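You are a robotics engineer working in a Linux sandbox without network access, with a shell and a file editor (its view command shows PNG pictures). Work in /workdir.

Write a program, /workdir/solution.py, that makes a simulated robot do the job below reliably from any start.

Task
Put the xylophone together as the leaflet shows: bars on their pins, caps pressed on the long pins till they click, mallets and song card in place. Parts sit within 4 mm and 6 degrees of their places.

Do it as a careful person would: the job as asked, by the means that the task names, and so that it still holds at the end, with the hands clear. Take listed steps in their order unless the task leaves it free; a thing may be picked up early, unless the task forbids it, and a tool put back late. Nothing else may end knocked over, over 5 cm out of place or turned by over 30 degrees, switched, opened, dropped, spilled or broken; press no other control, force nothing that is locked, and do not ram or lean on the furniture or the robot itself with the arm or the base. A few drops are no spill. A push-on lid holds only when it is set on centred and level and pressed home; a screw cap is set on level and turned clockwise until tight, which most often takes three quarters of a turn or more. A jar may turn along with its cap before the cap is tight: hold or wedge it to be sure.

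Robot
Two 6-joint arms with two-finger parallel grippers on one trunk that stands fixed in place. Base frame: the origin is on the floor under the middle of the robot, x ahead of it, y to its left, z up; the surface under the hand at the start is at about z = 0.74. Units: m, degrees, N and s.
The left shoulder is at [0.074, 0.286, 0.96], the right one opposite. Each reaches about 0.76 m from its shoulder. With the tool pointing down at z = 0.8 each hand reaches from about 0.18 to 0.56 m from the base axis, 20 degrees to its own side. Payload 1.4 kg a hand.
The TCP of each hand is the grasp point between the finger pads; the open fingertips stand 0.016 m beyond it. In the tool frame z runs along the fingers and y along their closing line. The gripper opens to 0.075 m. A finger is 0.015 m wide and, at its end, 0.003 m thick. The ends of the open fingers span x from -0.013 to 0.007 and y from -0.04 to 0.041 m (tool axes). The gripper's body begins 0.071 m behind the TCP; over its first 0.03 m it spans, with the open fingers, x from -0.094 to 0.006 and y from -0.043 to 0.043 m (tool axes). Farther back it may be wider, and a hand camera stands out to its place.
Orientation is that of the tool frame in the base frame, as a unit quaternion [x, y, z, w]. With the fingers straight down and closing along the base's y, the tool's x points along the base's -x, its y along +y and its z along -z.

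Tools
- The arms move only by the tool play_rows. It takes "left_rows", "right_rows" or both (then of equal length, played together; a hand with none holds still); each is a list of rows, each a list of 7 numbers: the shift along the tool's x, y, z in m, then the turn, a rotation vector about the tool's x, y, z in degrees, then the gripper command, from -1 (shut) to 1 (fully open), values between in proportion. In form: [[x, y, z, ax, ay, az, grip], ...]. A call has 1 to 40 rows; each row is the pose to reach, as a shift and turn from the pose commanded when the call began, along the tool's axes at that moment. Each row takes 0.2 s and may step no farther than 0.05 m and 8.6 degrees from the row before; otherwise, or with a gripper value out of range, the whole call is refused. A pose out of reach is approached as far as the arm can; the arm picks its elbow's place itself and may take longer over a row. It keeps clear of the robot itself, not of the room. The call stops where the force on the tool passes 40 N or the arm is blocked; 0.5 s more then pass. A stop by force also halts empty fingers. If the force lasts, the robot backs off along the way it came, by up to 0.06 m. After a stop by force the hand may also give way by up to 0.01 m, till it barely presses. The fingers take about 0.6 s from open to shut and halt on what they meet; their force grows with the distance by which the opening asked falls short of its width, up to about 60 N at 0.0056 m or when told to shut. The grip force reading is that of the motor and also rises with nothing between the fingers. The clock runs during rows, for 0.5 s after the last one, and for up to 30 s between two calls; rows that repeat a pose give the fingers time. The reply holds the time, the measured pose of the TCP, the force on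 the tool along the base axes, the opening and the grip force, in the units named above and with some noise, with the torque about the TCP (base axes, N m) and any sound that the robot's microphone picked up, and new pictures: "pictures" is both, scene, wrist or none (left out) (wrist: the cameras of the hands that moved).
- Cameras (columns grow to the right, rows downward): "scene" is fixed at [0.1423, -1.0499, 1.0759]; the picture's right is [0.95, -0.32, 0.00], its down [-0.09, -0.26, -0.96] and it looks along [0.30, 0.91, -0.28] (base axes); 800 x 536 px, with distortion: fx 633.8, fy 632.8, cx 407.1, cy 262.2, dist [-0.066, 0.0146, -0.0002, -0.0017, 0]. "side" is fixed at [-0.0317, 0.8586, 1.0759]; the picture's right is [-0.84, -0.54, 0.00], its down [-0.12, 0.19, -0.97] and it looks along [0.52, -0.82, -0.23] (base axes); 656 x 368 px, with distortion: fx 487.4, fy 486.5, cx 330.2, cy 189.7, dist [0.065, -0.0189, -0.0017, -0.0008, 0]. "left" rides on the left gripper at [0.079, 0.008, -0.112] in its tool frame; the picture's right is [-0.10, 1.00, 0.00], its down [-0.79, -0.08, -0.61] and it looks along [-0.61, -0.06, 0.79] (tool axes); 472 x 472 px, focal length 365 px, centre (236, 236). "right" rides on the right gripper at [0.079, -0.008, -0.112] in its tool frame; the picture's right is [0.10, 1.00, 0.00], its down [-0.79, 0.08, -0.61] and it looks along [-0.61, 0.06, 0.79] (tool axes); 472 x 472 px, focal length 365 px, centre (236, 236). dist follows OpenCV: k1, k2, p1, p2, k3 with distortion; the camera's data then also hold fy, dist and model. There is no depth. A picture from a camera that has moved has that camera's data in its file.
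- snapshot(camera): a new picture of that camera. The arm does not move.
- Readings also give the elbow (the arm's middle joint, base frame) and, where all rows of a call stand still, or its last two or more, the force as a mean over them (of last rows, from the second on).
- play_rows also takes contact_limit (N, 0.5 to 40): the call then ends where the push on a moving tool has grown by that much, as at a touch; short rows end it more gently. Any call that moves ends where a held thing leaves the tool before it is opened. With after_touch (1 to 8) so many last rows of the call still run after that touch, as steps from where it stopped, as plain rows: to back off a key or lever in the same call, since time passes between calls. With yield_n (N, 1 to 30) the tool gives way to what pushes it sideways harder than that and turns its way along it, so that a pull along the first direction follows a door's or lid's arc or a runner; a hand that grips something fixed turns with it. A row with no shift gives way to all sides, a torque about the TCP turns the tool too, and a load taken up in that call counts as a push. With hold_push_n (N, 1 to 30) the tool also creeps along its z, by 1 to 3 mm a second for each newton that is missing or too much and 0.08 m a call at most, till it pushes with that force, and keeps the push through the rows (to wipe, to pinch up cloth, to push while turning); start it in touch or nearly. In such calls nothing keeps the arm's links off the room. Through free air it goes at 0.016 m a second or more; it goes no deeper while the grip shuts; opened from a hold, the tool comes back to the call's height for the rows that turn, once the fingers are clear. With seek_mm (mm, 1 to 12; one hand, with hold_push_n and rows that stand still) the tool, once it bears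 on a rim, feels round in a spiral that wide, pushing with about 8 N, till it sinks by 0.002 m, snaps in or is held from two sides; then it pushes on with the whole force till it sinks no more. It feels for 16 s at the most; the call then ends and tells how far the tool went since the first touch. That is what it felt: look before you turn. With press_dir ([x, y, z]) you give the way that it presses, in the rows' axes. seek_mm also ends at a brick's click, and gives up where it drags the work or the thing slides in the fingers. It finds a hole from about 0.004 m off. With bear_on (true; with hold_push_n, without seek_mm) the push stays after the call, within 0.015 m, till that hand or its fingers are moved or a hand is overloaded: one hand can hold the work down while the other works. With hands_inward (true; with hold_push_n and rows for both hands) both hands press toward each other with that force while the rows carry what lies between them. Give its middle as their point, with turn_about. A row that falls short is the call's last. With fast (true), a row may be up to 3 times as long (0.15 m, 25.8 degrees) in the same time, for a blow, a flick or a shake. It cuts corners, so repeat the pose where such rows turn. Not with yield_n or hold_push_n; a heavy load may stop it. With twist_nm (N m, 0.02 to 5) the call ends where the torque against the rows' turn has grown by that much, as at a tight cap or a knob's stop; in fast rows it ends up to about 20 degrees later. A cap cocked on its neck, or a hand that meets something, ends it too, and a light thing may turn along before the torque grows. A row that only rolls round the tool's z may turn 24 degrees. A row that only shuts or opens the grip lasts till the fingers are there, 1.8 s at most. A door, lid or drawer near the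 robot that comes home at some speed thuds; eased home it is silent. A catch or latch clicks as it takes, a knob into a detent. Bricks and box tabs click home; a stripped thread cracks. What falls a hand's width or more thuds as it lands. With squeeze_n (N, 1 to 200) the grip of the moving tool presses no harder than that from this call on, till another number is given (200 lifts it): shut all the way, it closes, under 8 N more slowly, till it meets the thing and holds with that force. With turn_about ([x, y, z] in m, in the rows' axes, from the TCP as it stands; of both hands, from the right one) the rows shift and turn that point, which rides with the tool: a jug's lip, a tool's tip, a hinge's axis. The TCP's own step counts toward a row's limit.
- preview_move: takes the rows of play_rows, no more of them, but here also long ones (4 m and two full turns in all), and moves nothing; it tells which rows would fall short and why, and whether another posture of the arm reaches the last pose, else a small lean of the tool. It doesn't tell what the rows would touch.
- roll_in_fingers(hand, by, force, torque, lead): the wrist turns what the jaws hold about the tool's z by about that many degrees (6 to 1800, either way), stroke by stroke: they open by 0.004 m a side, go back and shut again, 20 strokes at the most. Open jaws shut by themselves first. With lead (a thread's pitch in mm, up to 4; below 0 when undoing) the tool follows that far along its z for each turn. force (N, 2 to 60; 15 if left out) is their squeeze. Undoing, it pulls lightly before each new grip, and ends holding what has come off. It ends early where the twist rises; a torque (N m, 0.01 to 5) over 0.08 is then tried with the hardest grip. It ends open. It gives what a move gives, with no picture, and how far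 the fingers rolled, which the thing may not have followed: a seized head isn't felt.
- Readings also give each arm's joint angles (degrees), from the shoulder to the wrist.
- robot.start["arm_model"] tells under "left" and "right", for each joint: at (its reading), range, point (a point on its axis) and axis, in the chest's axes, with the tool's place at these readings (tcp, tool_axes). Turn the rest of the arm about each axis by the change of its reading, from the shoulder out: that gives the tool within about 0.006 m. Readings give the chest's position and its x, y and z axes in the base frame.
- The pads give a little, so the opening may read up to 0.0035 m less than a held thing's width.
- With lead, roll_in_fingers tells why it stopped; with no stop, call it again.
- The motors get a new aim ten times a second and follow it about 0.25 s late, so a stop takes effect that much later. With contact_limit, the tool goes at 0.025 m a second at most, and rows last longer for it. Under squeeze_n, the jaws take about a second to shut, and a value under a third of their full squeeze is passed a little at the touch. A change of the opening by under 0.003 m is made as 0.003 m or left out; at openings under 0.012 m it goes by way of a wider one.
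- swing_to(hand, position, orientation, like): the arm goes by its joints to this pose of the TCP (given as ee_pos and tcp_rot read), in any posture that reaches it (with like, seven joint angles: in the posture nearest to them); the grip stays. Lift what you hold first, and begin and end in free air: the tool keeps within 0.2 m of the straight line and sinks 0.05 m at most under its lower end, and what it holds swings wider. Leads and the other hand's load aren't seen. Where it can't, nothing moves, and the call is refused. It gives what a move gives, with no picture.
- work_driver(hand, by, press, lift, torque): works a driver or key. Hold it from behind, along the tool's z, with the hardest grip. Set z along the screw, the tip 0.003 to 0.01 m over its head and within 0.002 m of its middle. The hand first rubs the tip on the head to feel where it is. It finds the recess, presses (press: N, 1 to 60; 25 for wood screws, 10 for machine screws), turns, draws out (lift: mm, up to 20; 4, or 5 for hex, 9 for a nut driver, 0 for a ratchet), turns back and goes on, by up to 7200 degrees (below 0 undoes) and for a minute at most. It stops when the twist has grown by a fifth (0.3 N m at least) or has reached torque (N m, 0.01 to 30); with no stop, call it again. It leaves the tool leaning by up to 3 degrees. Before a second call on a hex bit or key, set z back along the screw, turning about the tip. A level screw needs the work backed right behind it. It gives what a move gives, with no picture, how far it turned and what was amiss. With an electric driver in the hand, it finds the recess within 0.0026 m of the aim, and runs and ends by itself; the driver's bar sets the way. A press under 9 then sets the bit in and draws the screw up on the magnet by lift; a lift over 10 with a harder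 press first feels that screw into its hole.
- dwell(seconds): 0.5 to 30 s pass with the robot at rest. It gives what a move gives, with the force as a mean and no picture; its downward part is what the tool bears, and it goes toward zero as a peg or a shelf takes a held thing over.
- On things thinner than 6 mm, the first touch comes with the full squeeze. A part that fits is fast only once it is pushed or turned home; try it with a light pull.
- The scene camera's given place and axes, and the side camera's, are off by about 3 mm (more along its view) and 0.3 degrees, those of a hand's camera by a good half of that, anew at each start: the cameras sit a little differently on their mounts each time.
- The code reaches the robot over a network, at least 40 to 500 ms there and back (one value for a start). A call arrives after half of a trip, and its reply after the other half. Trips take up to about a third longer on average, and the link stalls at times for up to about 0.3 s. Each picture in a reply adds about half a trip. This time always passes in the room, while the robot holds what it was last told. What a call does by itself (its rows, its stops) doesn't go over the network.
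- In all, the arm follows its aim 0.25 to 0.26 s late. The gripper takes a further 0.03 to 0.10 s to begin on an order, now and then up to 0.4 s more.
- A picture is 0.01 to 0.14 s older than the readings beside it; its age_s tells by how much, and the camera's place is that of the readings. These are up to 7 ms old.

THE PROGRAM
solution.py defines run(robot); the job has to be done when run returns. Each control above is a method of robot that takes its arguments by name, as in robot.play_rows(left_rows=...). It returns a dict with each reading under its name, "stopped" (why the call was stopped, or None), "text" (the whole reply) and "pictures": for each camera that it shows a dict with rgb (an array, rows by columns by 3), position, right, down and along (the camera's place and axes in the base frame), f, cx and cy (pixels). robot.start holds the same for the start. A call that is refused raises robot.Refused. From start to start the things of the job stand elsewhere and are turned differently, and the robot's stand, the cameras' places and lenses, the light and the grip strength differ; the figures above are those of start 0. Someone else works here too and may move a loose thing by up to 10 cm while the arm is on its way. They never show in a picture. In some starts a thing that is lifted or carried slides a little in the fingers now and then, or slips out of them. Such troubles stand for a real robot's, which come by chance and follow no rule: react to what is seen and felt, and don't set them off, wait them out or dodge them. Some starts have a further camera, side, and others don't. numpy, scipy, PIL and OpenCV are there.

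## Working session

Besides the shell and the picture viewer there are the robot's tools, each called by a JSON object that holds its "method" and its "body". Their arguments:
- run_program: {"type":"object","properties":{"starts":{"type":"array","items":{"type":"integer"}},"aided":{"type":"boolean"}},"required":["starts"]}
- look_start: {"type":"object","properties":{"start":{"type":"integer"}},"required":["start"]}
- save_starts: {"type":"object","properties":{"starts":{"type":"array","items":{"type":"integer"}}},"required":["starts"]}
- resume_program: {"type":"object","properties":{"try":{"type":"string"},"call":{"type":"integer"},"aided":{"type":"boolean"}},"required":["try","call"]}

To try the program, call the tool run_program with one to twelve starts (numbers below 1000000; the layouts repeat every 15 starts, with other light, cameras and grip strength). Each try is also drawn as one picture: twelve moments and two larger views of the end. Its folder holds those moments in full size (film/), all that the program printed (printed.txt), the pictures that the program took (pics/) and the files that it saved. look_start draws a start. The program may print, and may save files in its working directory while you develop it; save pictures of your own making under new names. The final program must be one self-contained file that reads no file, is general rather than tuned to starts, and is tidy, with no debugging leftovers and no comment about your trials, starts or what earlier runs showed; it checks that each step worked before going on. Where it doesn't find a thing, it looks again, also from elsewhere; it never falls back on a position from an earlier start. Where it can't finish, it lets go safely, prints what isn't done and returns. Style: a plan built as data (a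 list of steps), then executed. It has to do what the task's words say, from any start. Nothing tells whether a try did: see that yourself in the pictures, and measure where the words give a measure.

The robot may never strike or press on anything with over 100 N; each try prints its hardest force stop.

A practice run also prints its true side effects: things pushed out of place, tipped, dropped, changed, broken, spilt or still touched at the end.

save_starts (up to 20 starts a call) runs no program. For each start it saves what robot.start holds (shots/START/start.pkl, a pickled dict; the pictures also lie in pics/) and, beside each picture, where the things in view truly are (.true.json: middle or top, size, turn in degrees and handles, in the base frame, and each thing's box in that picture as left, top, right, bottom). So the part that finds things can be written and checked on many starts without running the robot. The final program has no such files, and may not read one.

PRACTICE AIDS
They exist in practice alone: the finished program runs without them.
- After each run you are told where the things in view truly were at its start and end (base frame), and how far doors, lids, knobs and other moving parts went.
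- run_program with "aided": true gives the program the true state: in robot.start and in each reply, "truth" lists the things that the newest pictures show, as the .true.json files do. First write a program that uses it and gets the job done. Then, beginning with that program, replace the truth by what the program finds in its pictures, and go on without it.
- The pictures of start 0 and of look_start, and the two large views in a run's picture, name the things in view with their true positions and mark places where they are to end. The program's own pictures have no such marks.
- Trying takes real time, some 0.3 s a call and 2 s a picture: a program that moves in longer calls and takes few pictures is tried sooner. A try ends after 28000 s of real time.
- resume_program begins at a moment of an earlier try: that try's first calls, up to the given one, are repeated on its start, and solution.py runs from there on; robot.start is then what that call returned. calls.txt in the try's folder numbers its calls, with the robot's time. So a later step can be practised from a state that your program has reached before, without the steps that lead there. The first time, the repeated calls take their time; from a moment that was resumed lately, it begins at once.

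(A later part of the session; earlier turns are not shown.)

View /workdir/tmp/m0.png

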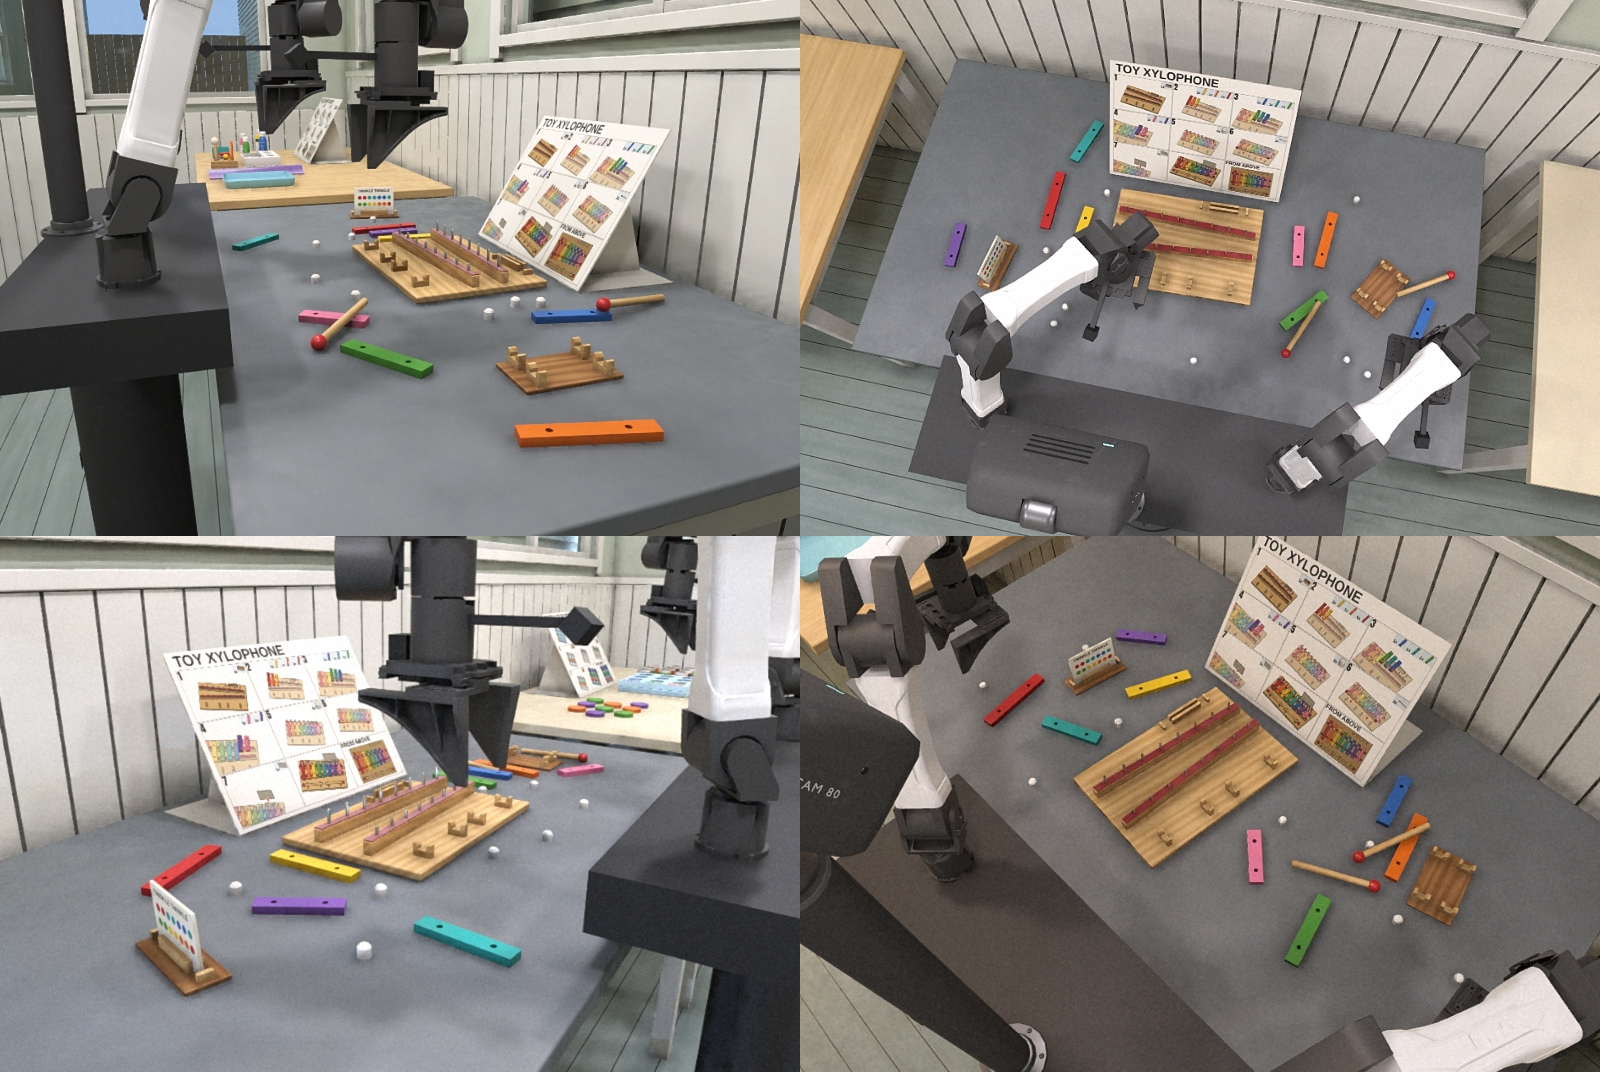

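View /workdir/tmp/m1.png

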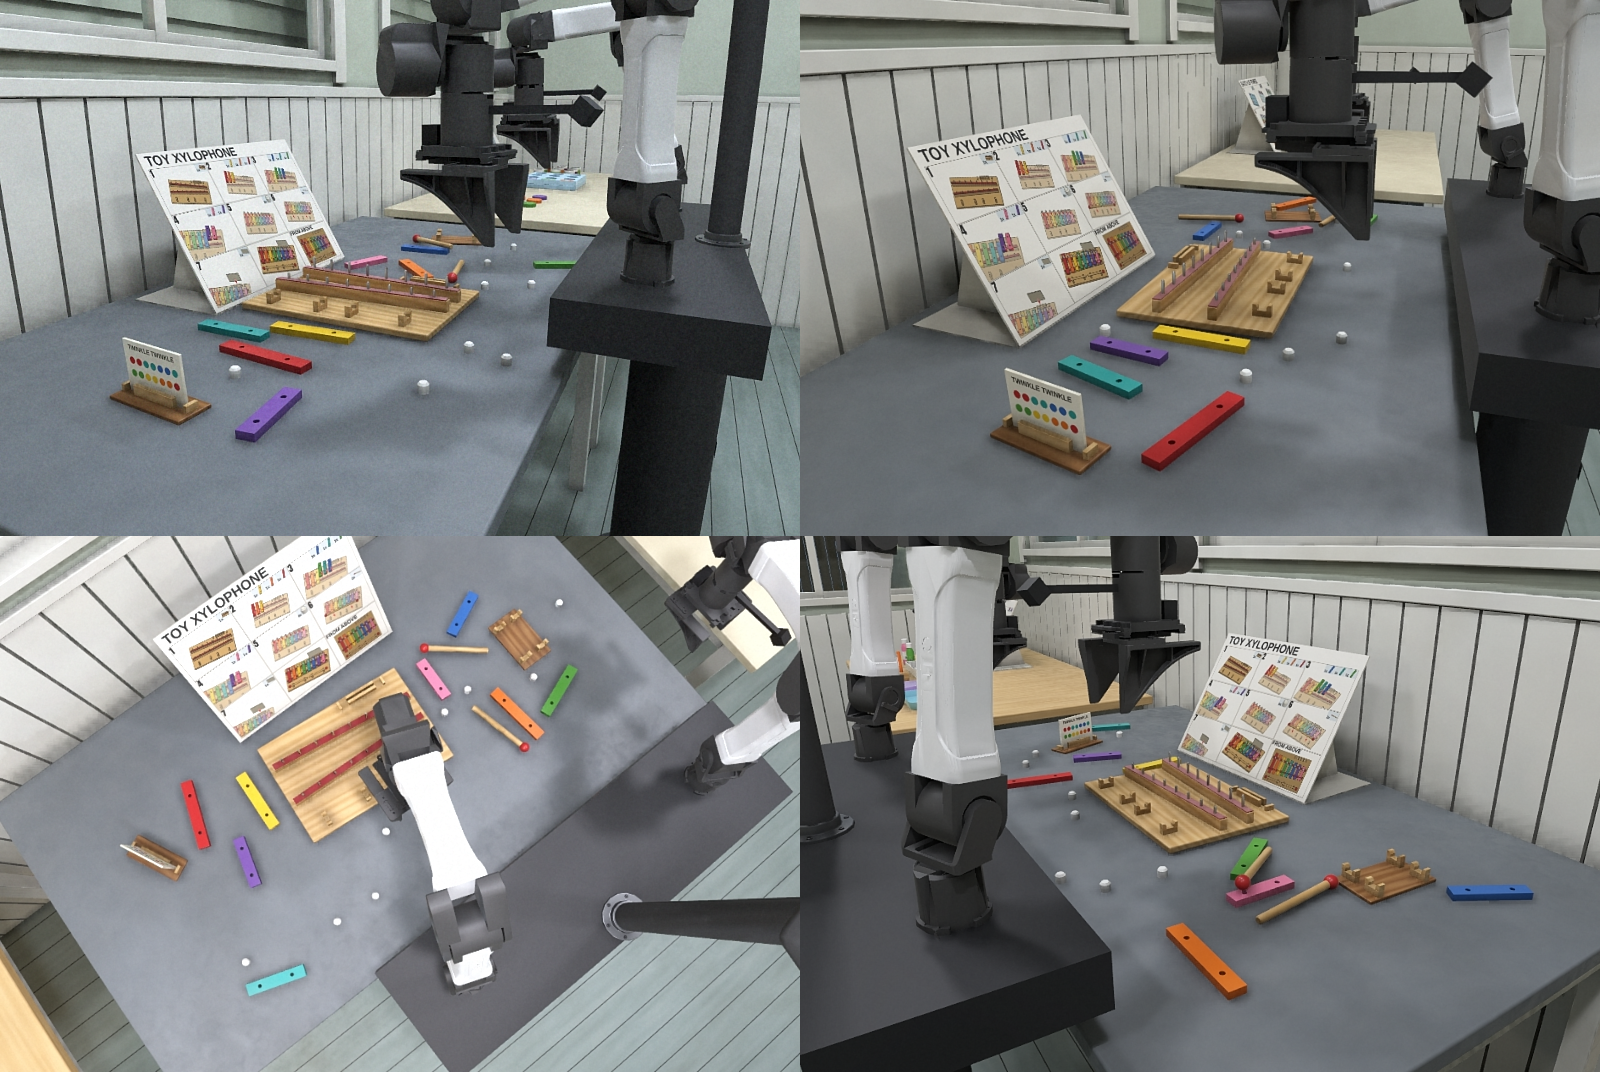

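View /workdir/tmp/m2.png

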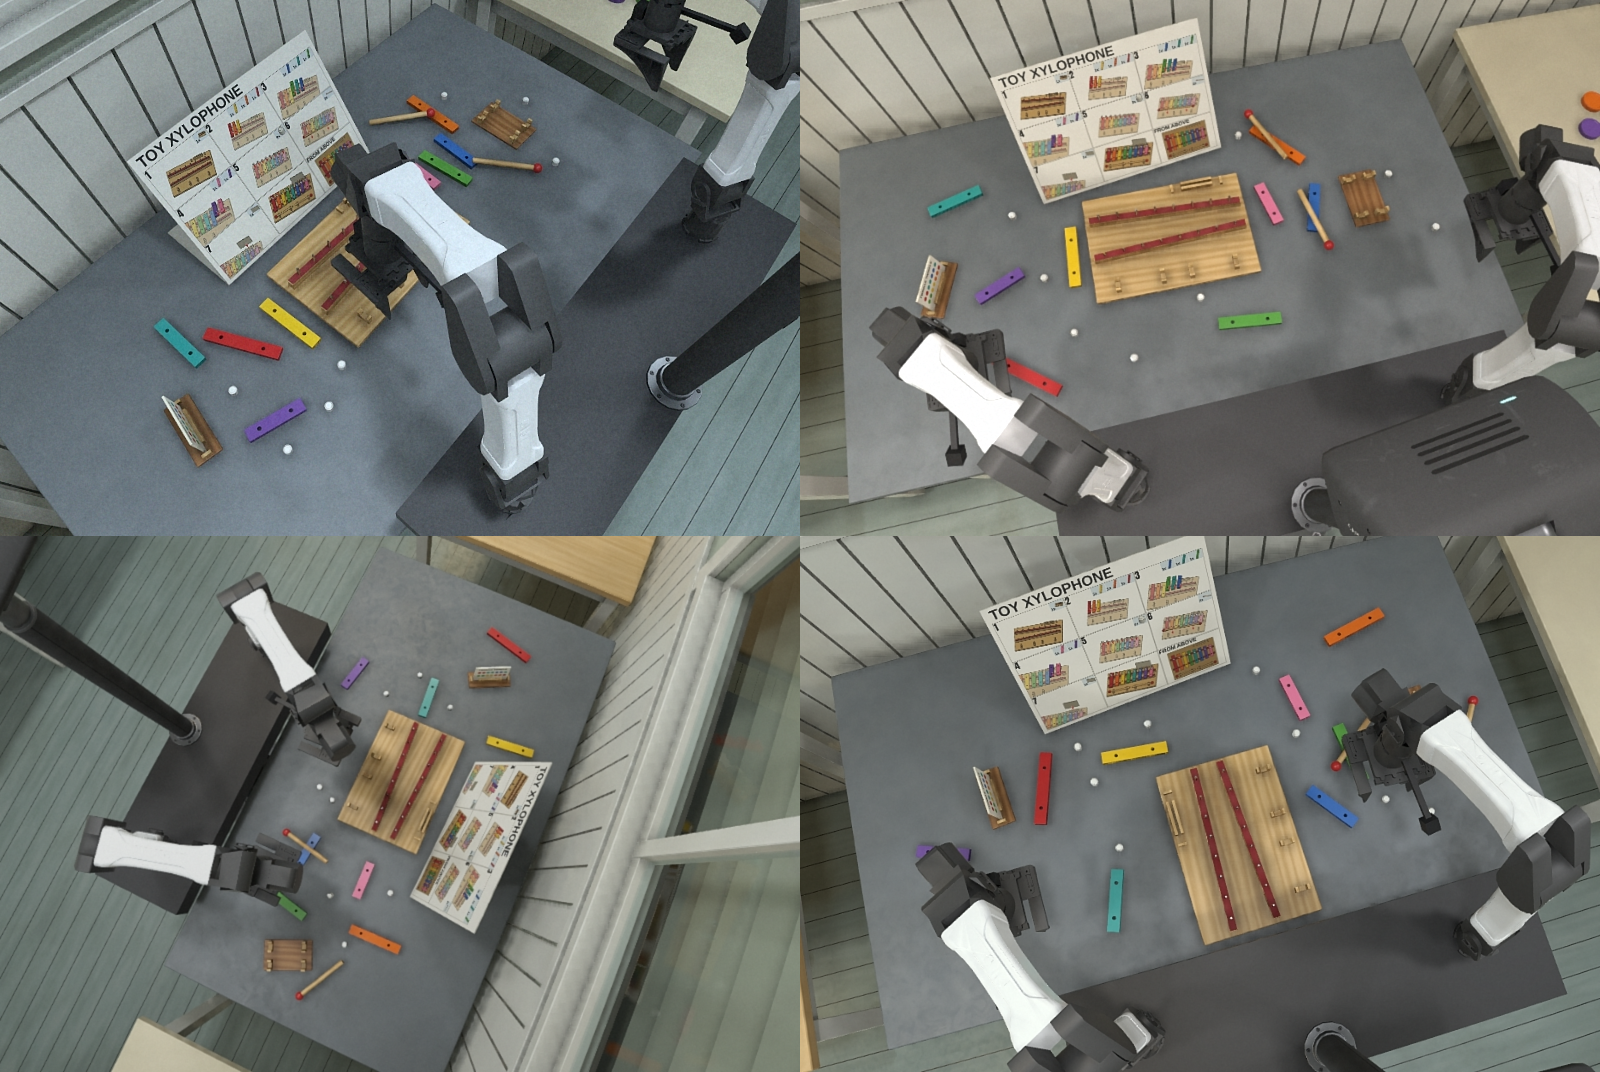

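View /workdir/tmp/m3.png

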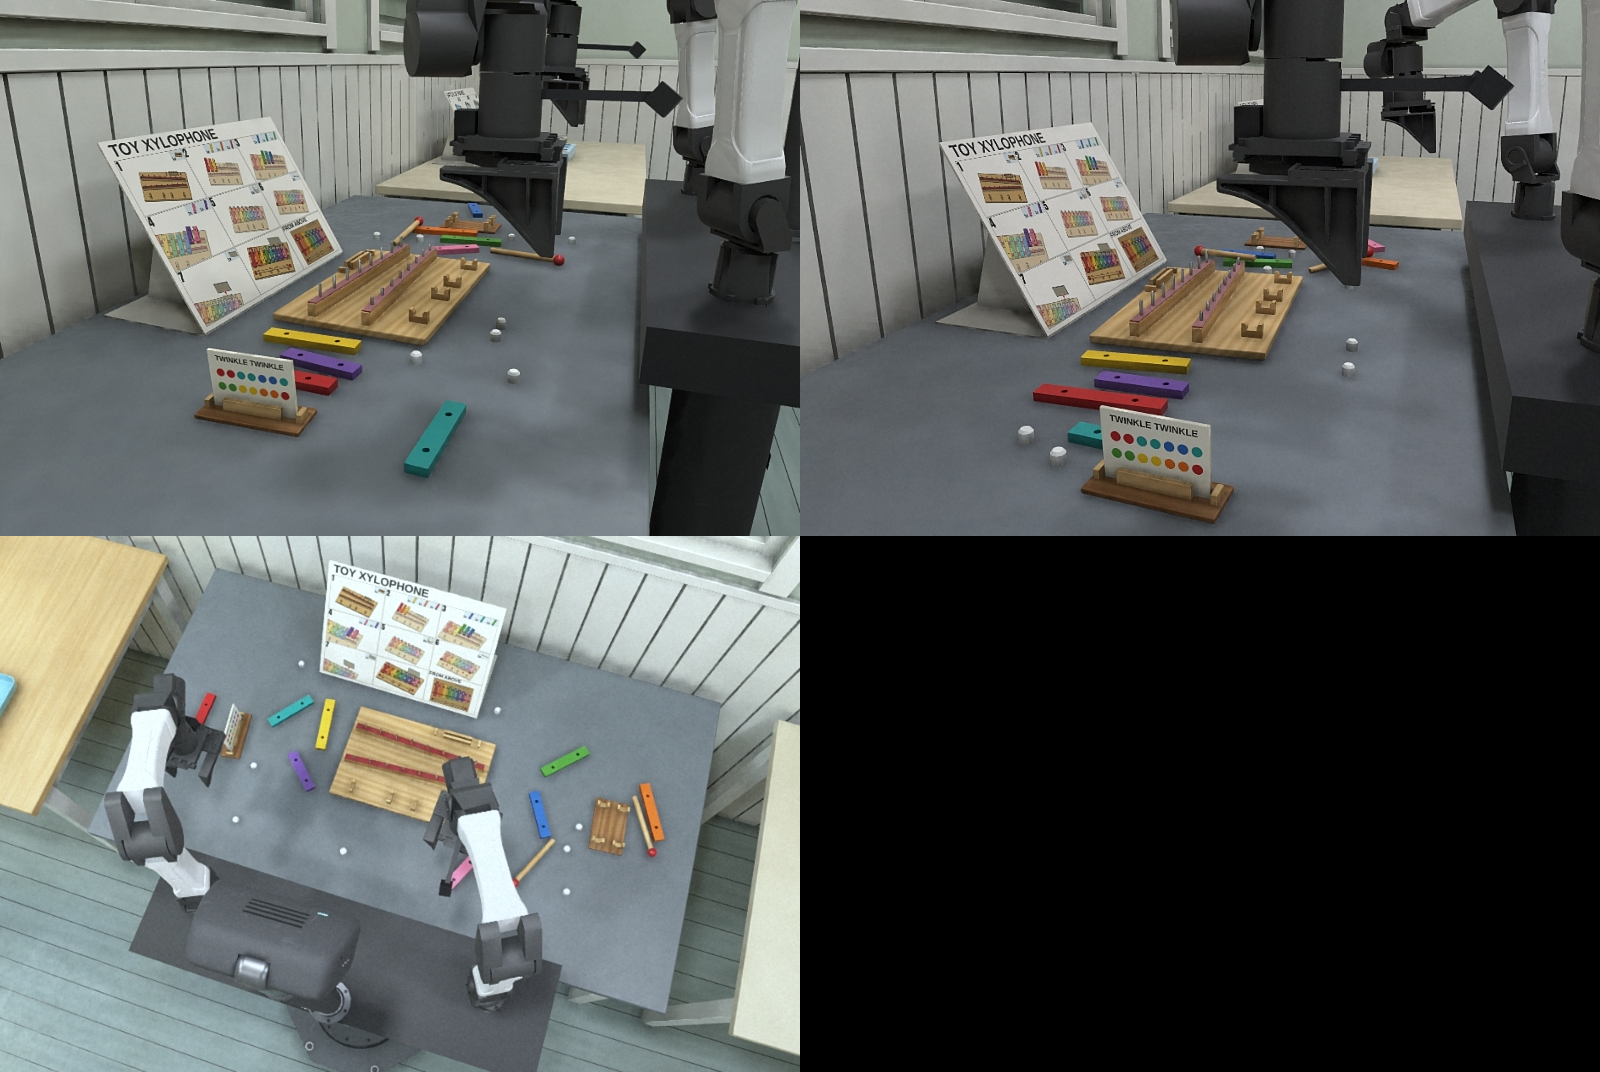

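```bash
cd /workdir
cat > tmp/kin0.py <<'EOF'
import pickle, numpy as np
from scipy.spatial.transform import Rotation as Rot
np.set_printoptions(precision=4,suppress=True,linewidth=160)
for s in [0,1,2,7]:
  d=pickle.load(open(f'/workdir/shots/{s}/start.pkl','rb'))
  for h in ['left','right']:
    m=d['arm_model'][h]
    at=np.array(m['at']);P=np.array(m['point']);A=np.array(m['axis'])
    # bring to canonical zero posture
    q=np.array([0,0,0,90,0,90,0.])
    T=np.eye(4);pts=[];ax=[]
    for i in range(7):
        if i==2: continue
        a=A[i]/np.linalg.norm(A[i])
        pts.append(T[:3,:3]@P[i]+T[:3,3]);ax.append(T[:3,:3]@a)
        R=Rot.from_rotvec(a*np.radians(q[i]-at[i])).as_matrix()
        E=np.eye(4);E[:3,:3]=R;E[:3,3]=P[i]-R@P[i]
        T=T@E
    print(s,h)
    if s in(0,): print(np.c_[np.array(pts),np.array(ax)])
    print(T[:3,:3]@np.array(m['tcp'])+T[:3,3], (T[:3,:3]@np.array(m['tool_axes']).T).T.ravel(), m['range'] if s==1 else '')
EOF
python3 tmp/kin0.py; which gcc g++ cc; python3 -c "import numba" ; python3 -c "import torch"; python3 -c "import matplotlib; print('mpl')"; pip list 2>/dev/null
```

```text
0 left
[[ 0.06    0.3    -0.0409  0.      0.     -1.    ]
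 [ 0.08    0.3     0.     -0.      1.      0.    ]
 [ 0.08    0.3     0.264  -0.      1.      0.    ]
 [ 0.325   0.3     0.324  -0.      1.      0.    ]
 [ 0.399   0.3     0.3635 -0.     -0.      1.    ]
 [ 0.4343  0.3     0.324  -1.     -0.0001 -0.    ]]
[0.5654 0.3    0.28  ] [-0.     -0.     -1.     -0.0001  1.     -0.      1.      0.0001  0.    ] 
0 right
[[ 0.06   -0.3    -0.0409  0.      0.      1.    ]
 [ 0.08   -0.2999  0.     -0.0001  1.      0.    ]
 [ 0.08   -0.3     0.2641 -0.0001  1.     -0.    ]
 [ 0.325  -0.3     0.324  -0.0001  1.     -0.    ]
 [ 0.3991 -0.3     0.3635 -0.0001 -0.     -1.    ]
 [ 0.4343 -0.3     0.3239  1.     -0.     -0.0001]]
[ 0.5654 -0.3     0.2799] [-0.0001  0.0001 -1.      0.      1.      0.0001  1.     -0.     -0.0001] 
1 left
[0.5654 0.3    0.28  ] [-0.0001 -0.0001 -1.     -0.      1.     -0.0001  1.      0.0001 -0.    ] [[-148.0, 173.0], [-88.0, 118.0], [0.0, 0.0], [2.0, 175.0], [-88.0, 88.0], [2.0, 178.0], [-118.0, 118.0]]
1 right
[ 0.5653 -0.3     0.28  ] [ 0.0001 -0.     -1.     -0.0001  1.     -0.      1.      0.0001  0.0001] [[-148.0, 173.0], [-88.0, 118.0], [0.0, 0.0], [2.0, 175.0], [-88.0, 88.0], [2.0, 178.0], [-118.0, 118.0]]
2 left
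[0.5653 0.3    0.28  ] [-0.0001 -0.     -1.      0.0001  1.     -0.0001  1.     -0.0001 -0.    ] 
2 right
[ 0.5653 -0.3     0.2799] [-0.     -0.0001 -1.      0.0001  1.     -0.      1.     -0.0001 -0.    ] 
7 left
[0.5653 0.2999 0.2799] [ 0.     -0.0001 -1.      0.      1.     -0.      1.     -0.      0.    ] 
7 right
[ 0.5653 -0.3     0.2799] [-0.0001 -0.     -1.     -0.0002  1.     -0.      1.      0.0002 -0.0002] which: no gcc in (/usr/local/sbin:/usr/local/bin:/usr/sbin:/usr/bin:/sbin:/bin)
which: no g++ in (/usr/local/sbin:/usr/local/bin:/usr/sbin:/usr/bin:/sbin:/bin)
which: no cc in (/usr/local/sbin:/usr/local/bin:/usr/sbin:/usr/bin:/sbin:/bin)
Traceback (most recent call last):
  File "<string>", line 1, in <module>
    import numba
ModuleNotFoundError: No module named 'numba'
Traceback (most recent call last):
  File "<string>", line 1, in <module>
    import torch
ModuleNotFoundError: No module named 'torch'
Traceback (most recent call last):
  File "<string>", line 1, in <module>
    import matplotlib; print('mpl')
    ^^^^^^^^^^^^^^^^^
ModuleNotFoundError: No module named 'matplotlib'
```

```bash
cd /workdir; mkdir -p dev; cat > dev/kin.py <<'EOF'
import numpy as np
from scipy.spatial.transform import Rotation as Rot

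SIDE = {"left": 1.0, "right": -1.0}
PAN_X, PAN_Y, CHEST_Z = 0.06, 0.3, 0.96
L_SH, L_UP, L_FORE, L_RISE, L_WRIST, L_HAND, L_OFF = 0.02, 0.264, 0.245, 0.06, 0.074, 0.1664, 0.044
LIMITS = np.array([[-148, 173], [-88, 118], [2, 175], [-88, 88], [2, 178], [-118, 118]], float)

def rx(a):
    c, s = np.cos(a), np.sin(a); return np.array([[1, 0, 0], [0, c, -s], [0, s, c]])
def ry(a):
    c, s = np.cos(a), np.sin(a); return np.array([[c, 0, s], [0, 1, 0], [-s, 0, c]])
def rz(a):
    c, s = np.cos(a), np.sin(a); return np.array([[c, -s, 0], [s, c, 0], [0, 0, 1]])
def pose(R, p):
    T = np.eye(4); T[:3, :3] = R; T[:3, 3] = p; return T
TOOL0 = np.array([[0, 0, 1.], [0, 1, 0], [-1, 0, 0]])

def fk(hand, q, chain=False):
    s = SIDE[hand]; q = np.radians(q)
    R = rz(-s * q[0]); p0 = np.array([PAN_X, s * PAN_Y, CHEST_Z]); ax=[np.array([0,0,-s])]; pts=[p0]
    p = p0 + R @ [L_SH, 0, 0]; pts.append(p); ax.append(R[:,1])
    R = R @ ry(q[1]); p = p + R @ [0, 0, L_UP]; pts.append(p); ax.append(R[:,1])
    R = R @ ry(q[2] - np.pi / 2); p = p + R @ [L_FORE, 0, L_RISE]; pts.append(p); ax.append(R[:,1])
    R = R @ ry(q[3]); p = p + R @ [L_WRIST, 0, 0]; pts.append(p); ax.append(s*R[:,2])
    R = R @ rz(s * (q[4] - np.pi / 2)); pts.append(p); ax.append(-s*R[:,0])
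    R = R @ rx(-s * q[5]); p = p + R @ [L_HAND, 0, -L_OFF]
    T = pose(R @ TOOL0, p)
    return (T, np.array(pts), np.array(ax)) if chain else T

def ik(hand, T):
    s = SIDE[hand]; R = T[:3, :3]
    w = T[:3, 3] - L_OFF * R[:, 0] - L_HAND * R[:, 2] - [PAN_X, s * PAN_Y, CHEST_Z]
    pan = np.arctan2(w[1], w[0]); R = rz(-pan) @ R; z = R[:, 2]
    pitch = np.arctan2(-z[2], z[0]); yaw = np.arcsin(np.clip(z[1], -1, 1))
    M = (ry(pitch) @ rz(yaw)).T @ R @ TOOL0.T
    roll = np.arctan2(M[2, 1], M[1, 1])
    r = np.hypot(w[0], w[1]) - L_SH - L_WRIST * np.cos(pitch); h = w[2] + L_WRIST * np.sin(pitch)
    d = np.hypot(r, h); f = np.hypot(L_FORE, L_RISE)
    c = (d * d - L_UP ** 2 - f * f) / (2 * L_UP * f)
    if abs(c) > 1: return None
    bend = np.arccos(c)
    sh = np.arctan2(r, h) - np.arctan2(f * np.sin(bend), L_UP + f * np.cos(bend))
    el = bend + np.arctan2(L_RISE, L_FORE)
    return np.degrees([-s * pan, sh, el, pitch - sh - el + np.pi / 2, s * yaw + np.pi / 2, -s * roll])

def margin(q):
    if q is None: return -999
    return min(np.min(q - LIMITS[:, 0]), np.min(LIMITS[:, 1] - q))

def tool_rot(yaw, tilt, side=0.0):
    """yaw: heading (deg) of the tool's -x side; tilt: fingers lean toward the heading"""
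    return rz(np.radians(yaw)) @ ry(-np.radians(tilt)) @ rx(np.radians(side)) @ np.diag([-1., 1, -1])
EOF
cat > tmp/t.py <<'EOF'
import sys; sys.path.insert(0,'/workdir/dev')
from kin import *
import pickle
np.set_printoptions(precision=4,suppress=True,linewidth=160)
for s in range(5):
  d=pickle.load(open(f'/workdir/shots/{s}/start.pkl','rb'))
  for h in SIDE:
    q=np.delete(d[h+'_joint angles'],2); T=fk(h,q)
    print(T[:3,3]-d[h+'_ee_pos'], Rot.from_matrix(T[:3,:3].T@Rot.from_quat(d[h+'_tcp_rot']).as_matrix()).as_rotvec(degrees=True), ik(h,T)-q)
# reach envelope: max radial TCP distance at z=0.79 for yaw rel. radial & tilt
for tilt in [-30,-15,0,10,20,30,40,50,60]:
    row=[]
    for yaw in [0,30,60,90,110,130,180]:
        rs=[r for r in np.arange(0.1,0.85,0.005) if margin(ik('left',pose(tool_rot(yaw,tilt),[0.06+r,0.3,0.79])))>3 and ik('left',pose(tool_rot(yaw,tilt),[0.06+r,0.3,0.79]))[2]>25]
        row.append(f'{min(rs):.2f}-{max(rs):.3f}' if rs else '    --    ')
    print(tilt,row)
EOF
python3 tmp/t.py
```

```text
[-0.     -0.     -0.0001] [ 0.0224 -0.0487 -0.0439] [-0. -0.  0. -0.  0. -0.]
[-0.0002  0.0001 -0.0002] [ 0.073  -0.0475 -0.0572] [-0.  0. -0.  0.  0. -0.]
[-0.0001 -0.     -0.0003] [ 0.12   -0.0121 -0.0702] [ 0. -0.  0.  0.  0.  0.]
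[ 0.0001  0.0003 -0.0003] [-0.0527  0.0226 -0.042 ] [-0. -0. -0.  0.  0.  0.]
[-0.     -0.0001 -0.0006] [-0.0587 -0.0651 -0.0605] [-0.  0.  0. -0.  0. -0.]
[ 0.0001 -0.0002 -0.0001] [-0.0352  0.0602  0.0558] [ 0. -0.  0.  0.  0.  0.]
[ 0.0001 -0.0003 -0.0002] [-0.0231 -0.0551  0.0293] [-0.  0. -0.  0.  0. -0.]
[0.0006 0.0001 0.0001] [-0.0118  0.0609  0.0769] [ 0. -0.  0.  0.  0.  0.]
[ 0.0002 -0.     -0.    ] [-0.0681  0.0747  0.0274] [ 0. -0.  0.  0.  0.  0.]
[-0.0001 -0.0001 -0.0005] [-0.0578 -0.0097  0.1409] [-0.  0. -0.  0.  0. -0.]
-30 ['0.10-0.335', '0.10-0.355', '0.10-0.420', '0.10-0.505', '0.10-0.565', '0.10-0.360', '    --    ']
-15 ['0.10-0.415', '0.10-0.430', '0.10-0.470', '0.10-0.520', '0.10-0.555', '0.14-0.285', '    --    ']
0 ['0.10-0.480', '0.10-0.490', '0.10-0.505', '0.10-0.525', '0.10-0.540', '0.11-0.150', '    --    ']
10 ['0.10-0.525', '0.10-0.525', '0.10-0.525', '0.10-0.525', '0.10-0.525', '    --    ', '    --    ']
20 ['0.13-0.565', '0.13-0.560', '0.11-0.545', '0.10-0.525', '0.23-0.510', '    --    ', '    --    ']
30 ['0.18-0.610', '0.17-0.600', '0.11-0.565', '0.12-0.520', '    --    ', '    --    ', '    --    ']
40 ['0.23-0.650', '0.21-0.635', '0.10-0.585', '0.21-0.515', '    --    ', '    --    ', '    --    ']
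50 ['0.28-0.685', '0.24-0.665', '0.14-0.600', '0.34-0.500', '    --    ', '    --    ', '    --    ']
60 ['0.31-0.715', '0.27-0.695', '0.18-0.620', '    --    ', '    --    ', '    --    ', '    --    ']
```

```bash
cd /workdir
cat > dev/exp1.py <<'EOF'
import pickle, time
CAM = {h: np.array([0.079, 0.008 * s, -0.112]) for h, s in SIDE.items()}
ALONG = {h: np.array([-0.61, -0.06 * s, 0.79]) for h, s in SIDE.items()}
LOG = []
def keep(tag, r):
    LOG.append((tag, r))
    return r
def swing(robot, h, T):
    q = ik(h, T)
    like = [float(v) for v in np.insert(q, 2, 0.0)]
    return robot.swing_to(hand=h, position=T[:3, 3].tolist(), orientation=Rot.from_matrix(T[:3, :3]).as_quat().tolist(), like=like)
def run(robot):
    rng = np.random.default_rng(1)
    keep('start', robot.start)
    fr = [t for t in robot.start['truth'] if 'frame' in t['name']][0]
    c = np.array(fr['centre'])
    for h, s in SIDE.items():
        o = 'left' if h == 'right' else 'right'
        r = swing(robot, o, pose(tool_rot(-s * 30, 0), [0.27, -s * 0.45, 0.98]))
        n = 0
        while n < 22:
            aim = c + [rng.uniform(-.08, .1), rng.uniform(-.13, .13), 0]
            R = tool_rot(rng.uniform(-130, 130), rng.uniform(-40, 25))
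            dist = rng.uniform(0.2, 0.4)
            p = aim - dist * R @ ALONG[h] - R @ CAM[h]
            T = pose(R, p)
            if margin(ik(h, T)) < 6 or ik(h, T)[2] < 25 or p[2] < 0.87 or p[0] > 0.58 or p[0] < 0.25 or (p + R @ CAM[h])[2] < 0.89 or s * p[1] < -0.12:
                continue
            try:
                r = swing(robot, h, T)
            except robot.Refused as e:
                print('refused', e); continue
            r['cmd'] = T
            keep('swing ' + h, r)
            if n < 2: print(r['text'])
            r = keep('snap ' + h, robot.snapshot(camera=h))
            if n < 1: print(r['text'], r.keys())
            n += 1
        r = swing(robot, h, pose(tool_rot(s * 30, 0), [0.27, s * 0.45, 0.98]))
    keep('scene', robot.snapshot(camera='scene'))
    pickle.dump(LOG, open('log.pkl', 'wb'))
EOF
cat dev/kin.py dev/exp1.py > solution.py
```

```text
(no output)
```

{"method": "run_program", "body": {"starts": [14], "aided": true}}

```text
start 14: the program ran to its end; ended at 102 s after 93 calls; force stops 0; side effects: none; picture: runs/002_start14/film.png
truly, at the start (base frame, m): xylophone frame middle [0.53, 0.0, 0.769], turned -90.0 degrees; xylophone bar middle [0.497, 0.55, 0.745], turned -90.0 degrees; xylophone bar middle [0.594, -0.576, 0.745], turned -65.0 degrees; xylophone bar middle [0.579, 0.245, 0.745], turned -81.0 degrees; xylophone bar middle [0.659, -0.348, 0.745], turned 45.0 degrees; xylophone bar middle [0.588, 0.341, 0.745], turned 51.0 degrees; xylophone bar middle [0.508, -0.32, 0.745], turned -62.0 degrees; xylophone bar middle [0.444, 0.258, 0.745], turned -45.0 degrees; xylophone bar middle [0.32, -0.182, 0.745], turned -116.0 degrees; xylophone mallet middle [0.388, -0.333, 0.748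], turned 154.0 degrees; xylophone mallet middle [0.553, -0.565, 0.748], turned -152.0 degrees; song card middle [0.487, 0.449, 0.781], turned 8.0 degrees; pin cap middle [0.28, 0.363, 0.747], turned -102.0 degrees; pin cap middle [0.421, 0.373, 0.747], turned -121.0 degrees; pin cap middle [0.284, 0.095, 0.747], turned -163.0 degrees; pin cap middle [0.722, 0.362, 0.747], turned 138.0 degrees
truly, at the end (base frame, m): xylophone frame middle [0.53, 0.0, 0.769], turned -90.0 degrees; xylophone bar middle [0.497, 0.55, 0.745], turned -90.0 degrees; xylophone bar middle [0.594, -0.576, 0.745], turned -65.0 degrees; xylophone bar middle [0.579, 0.245, 0.745], turned -81.0 degrees; xylophone bar middle [0.659, -0.348, 0.745], turned 45.0 degrees; xylophone bar middle [0.588, 0.341, 0.745], turned 51.0 degrees; xylophone bar middle [0.508, -0.32, 0.745], turned -62.0 degrees; xylophone bar middle [0.444, 0.258, 0.745], turned -45.0 degrees; xylophone bar middle [0.32, -0.182, 0.745], turned -116.0 degrees; xylophone mallet middle [0.388, -0.333, 0.748], turned 154.0 degrees; xylophone mallet middle [0.553, -0.565, 0.748], turned -152.0 degrees; song card middle [0.487, 0.449, 0.781], turned 8.0 degrees; pin cap middle [0.28, 0.363, 0.747], turned -102.0 degrees; pin cap middle [0.421, 0.373, 0.747], turned -121.0 degrees; pin cap middle [0.284, 0.095, 0.747], turned -163.0 degrees; pin cap middle [0.722, 0.362, 0.747], turned 138.0 degrees
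 [-0.03, 0.05, -0.04]
right_opening: 0.075
right_grip_force: 0.0
right_joint angles: [-34.7, 6.8, 0.0, 97.2, 75.9, 90.2, -4.3]
right_elbow: [0.102, -0.3291, 1.2218]
chest position: [0.0001, -0.0, 0.96]
chest axes: [[1.0, -0.0001, 0.0], [0.0001, 1.0, 0.0], [0.0, 0.0, 1.0]]
taken dict_keys(['stopped', 'text', 'taken', 'truth', 'pictures'])
clock: 5.7
left_ee_pos: [0.4467, 0.0308, 0.9073]
left_tcp_rot: [0.474, 0.875, -0.028, 0.097]
left_ft_force: [-6.2, 4.7, -1.5]
left_ft_torque: [0.04, -0.07, 0.01]
left_opening: 0.075
left_grip_force: 0.1
left_joint angles: [36.1, 46.5, 0.0, 55.1, 66.9, 88.3, -20.5]
left_elbow: [0.231, 0.1749, 1.142]
right_ee_pos: [0.2716, -0.4511, 0.9806]
right_tcp_rot: [0.262, 0.965, -0.002, -0.001]
right_ft_force: [2.7, -1.2, 1.8]
right_ft_torque: [0.02, 0.01, -0.05]
right_opening: 0.075
right_grip_force: 0.1
right_joint angles: [-34.7, 6.8, 0.0, 97.2, 75.9, 90.2, -4.3]
right_elbow: [0.102, -0.3291, 1.2218]
chest position: [0.0001, -0.0, 0.96]
chest axes: [[1.0, 0.0, 0.0], [0.0, 1.0, 0.0], [0.0, 0.0, 1.0]]
clock: 55.0
left_ee_pos: [0.274, 0.4544, 0.9783]
left_tcp_rot: [-0.26, 0.965, 0.007, 0.001]
left_ft_force: [3.6, 2.0, 0.6]
left_ft_torque: [0.05, 0.0, 0.02]
left_opening: 0.075
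left_grip_force: 0.0
left_joint angles: [-34.6, 7.4, 0.0, 97.0, 75.3, 90.8, -4.4]
left_elbow: [0.1052, 0.331, 1.2219]
right_ee_pos: [0.3989, -0.0654, 0.8791]
right_tcp_rot: [-0.298, 0.941, 0.054, 0.151]
right_ft_force: [-4.8, -2.4, -1.3]
right_ft_torque: [0.0, 0.08, 0.07]
right_opening: 0.075
right_grip_force: 0.1
right_joint angles: [34.4, 26.3, 0.0, 94.9, 40.3, 89.1, -0.7]
right_elbow: [0.173, -0.2231, 1.1969]
chest position: [0.0001, -0.0, 0.96]
chest axes: [[1.0, 0.0001, 0.0], [-0.0001, 1.0, 0.0], [0.0, 0.0, 1.0]]
taken dict_keys(['stopped', 'text', 'taken', 'truth', 'pictures'])
clock: 57.1
left_ee_pos: [0.2739, 0.4543, 0.9783]
left_tcp_rot: [-0.26, 0.965, 0.007, 0.0]
left_ft_force: [4.3, 2.1, 1.3]
left_ft_torque: [0.09, -0.03, 0.09]
left_opening: 0.075
left_grip_force: 0.1
left_joint angles: [-34.6, 7.4, 0.0, 97.0, 75.3, 90.8, -4.4]
left_elbow: [0.1041, 0.331, 1.222]
right_ee_pos: [0.3986, 0.0416, 0.913]
right_tcp_rot: [-0.192, 0.971, 0.045, 0.133]
right_ft_force: [-5.3, -5.7, -2.1]
right_ft_torque: [0.05, -0.01, 0.06]
right_opening: 0.075
right_grip_force: 0.1
right_joint angles: [44.7, 43.9, 0.0, 58.4, 62.0, 94.2, 21.8]
right_elbow: [0.2039, -0.157, 1.15]
chest position: [0.0001, -0.0, 0.96]
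chest axes: [[1.0, 0.0, 0.0], [0.0, 1.0, 0.0], [0.0, 0.0, 1.0]]
```

```bash
cd /workdir; ls runs/002_start14 runs/002_start14/pics | head -30; head -8 runs/002_start14/calls.txt; python3 -c "
import pickle, cv2, numpy as np
L=pickle.load(open('runs/002_start14/log.pkl','rb'))
ims=[r['pictures'][t.split()[1]]['rgb'][...,::-1] for t,r in L if t.startswith('snap')]
print(L[1][1].keys()); print(L[2][1]['pictures'].keys(), {k:v for k,v in L[2][1]['pictures']['left'].items() if k!='rgb'}, L[2][1]['taken'])
o=np.vstack([np.hstack(ims[i*4:i*4+4]) for i in range(3)])
cv2.imwrite('tmp/a.png',o)
"
```

```text
runs/002_start14:
calls.txt
film
film.png
log.pkl
pics
printed.txt
solution.py

runs/002_start14/pics:
000_left.json
000_left.png
000_right.json
000_right.png
000_scene.json
000_scene.png
000_side.json
000_side.png
003_left.json
003_left.png
006_left.json
006_left.png
008_left.json
008_left.png
010_left.json
010_left.png
013_left.json
013_left.png
015_left.json
015_left.png
1 1.6 s swing_to
2 3.5 s swing_to
3 4.0 s snapshot
4 5.7 s swing_to
5 6.2 s snapshot
6 7.8 s swing_to
7 8.1 s snapshot
8 9.7 s swing_to
dict_keys(['stopped', 'text', 'clock', 'left_ee_pos', 'left_tcp_rot', 'left_ft_force', 'left_ft_torque', 'left_opening', 'left_grip_force', 'left_joint angles', 'left_elbow', 'right_ee_pos', 'right_tcp_rot', 'right_ft_force', 'right_ft_torque', 'right_opening', 'right_grip_force', 'right_joint angles', 'right_elbow', 'chest position', 'chest axes', 'truth', 'pictures', 'cmd'])
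dict_keys(['left']) {'position': array([ 0.237 , -0.0065,  0.9613]), 'right': array([0.1738, 0.9839, 0.0412]), 'down': array([ 0.4856, -0.1221,  0.8656]), 'along': array([ 0.8567, -0.1305, -0.499 ]), 'f': 364.8, 'cx': 236.0, 'cy': 236.0, 'age_s': 0.032} 
```

View /workdir/tmp/a.png

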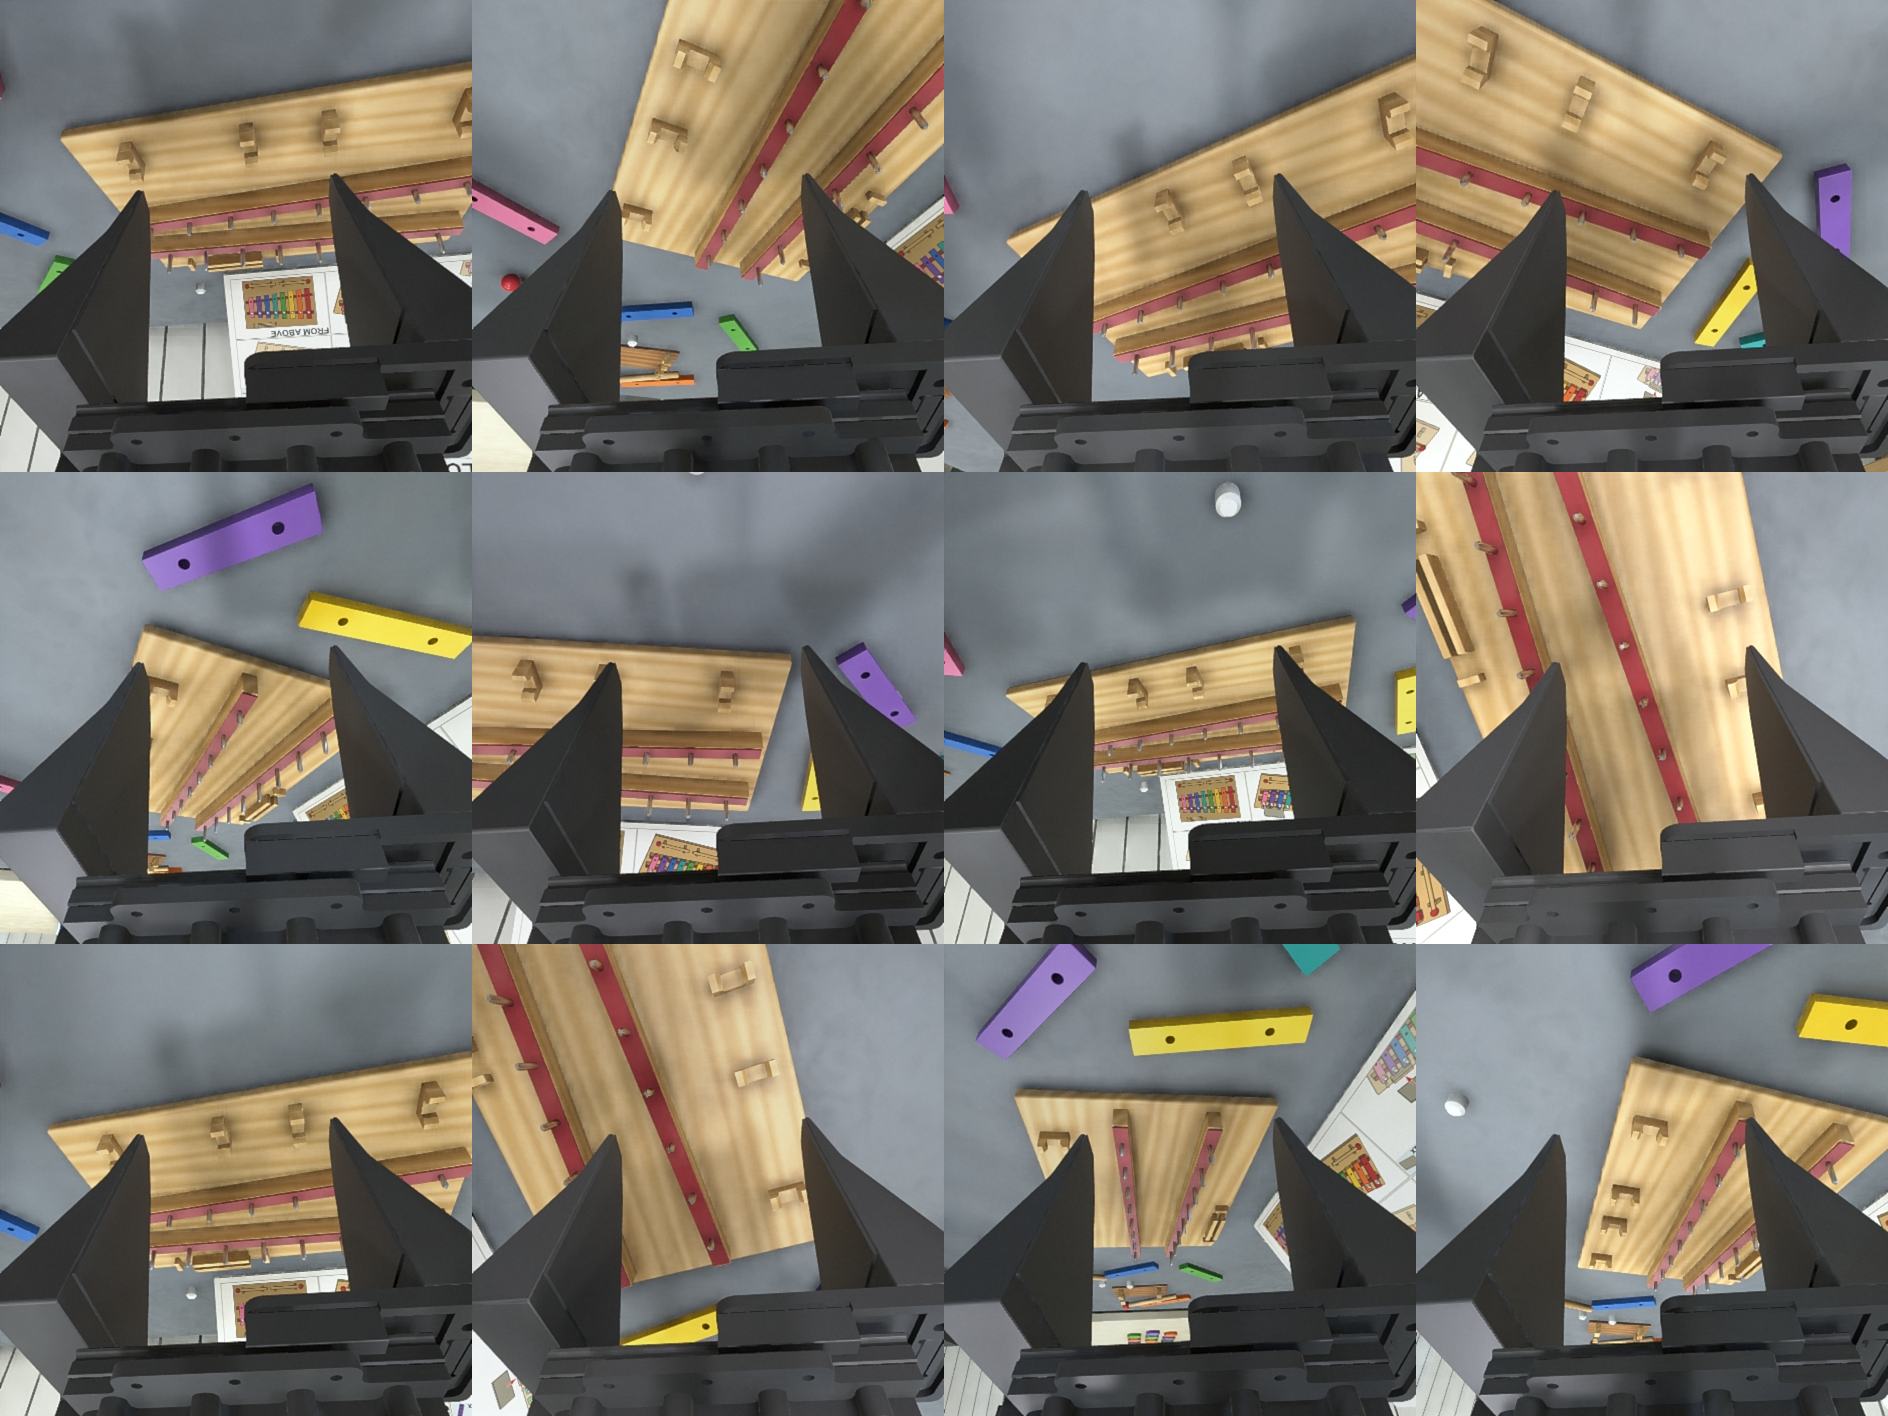

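```bash
cd /workdir; python3 -c "
import pickle, cv2, numpy as np
L=pickle.load(open('runs/002_start14/log.pkl','rb'))
ims=[r['pictures'][t.split()[1]]['rgb'][...,::-1] for t,r in L if t.startswith('snap')]
z=lambda i,x,y,w,h,k: cv2.resize(ims[i][y:y+h,x:x+w],None,fx=k,fy=k,interpolation=cv2.INTER_CUBIC)
o=np.vstack([np.hstack([z(7,0,0,240,200,3),z(1,160,0,240,200,3)]),np.hstack([z(0,220,260,120,100,6)[::-1,::-1],z(4,130,0,240,200,3)])])
cv2.imwrite('tmp/a.png',o)
o=np.vstack([np.hstack([cv2.resize(i,(236,236),interpolation=cv2.INTER_AREA) for i in ims[12+k*8:20+k*8]]) for k in range(4)])
cv2.imwrite('tmp/b.png',o)
"
```

```text
(no output)
```

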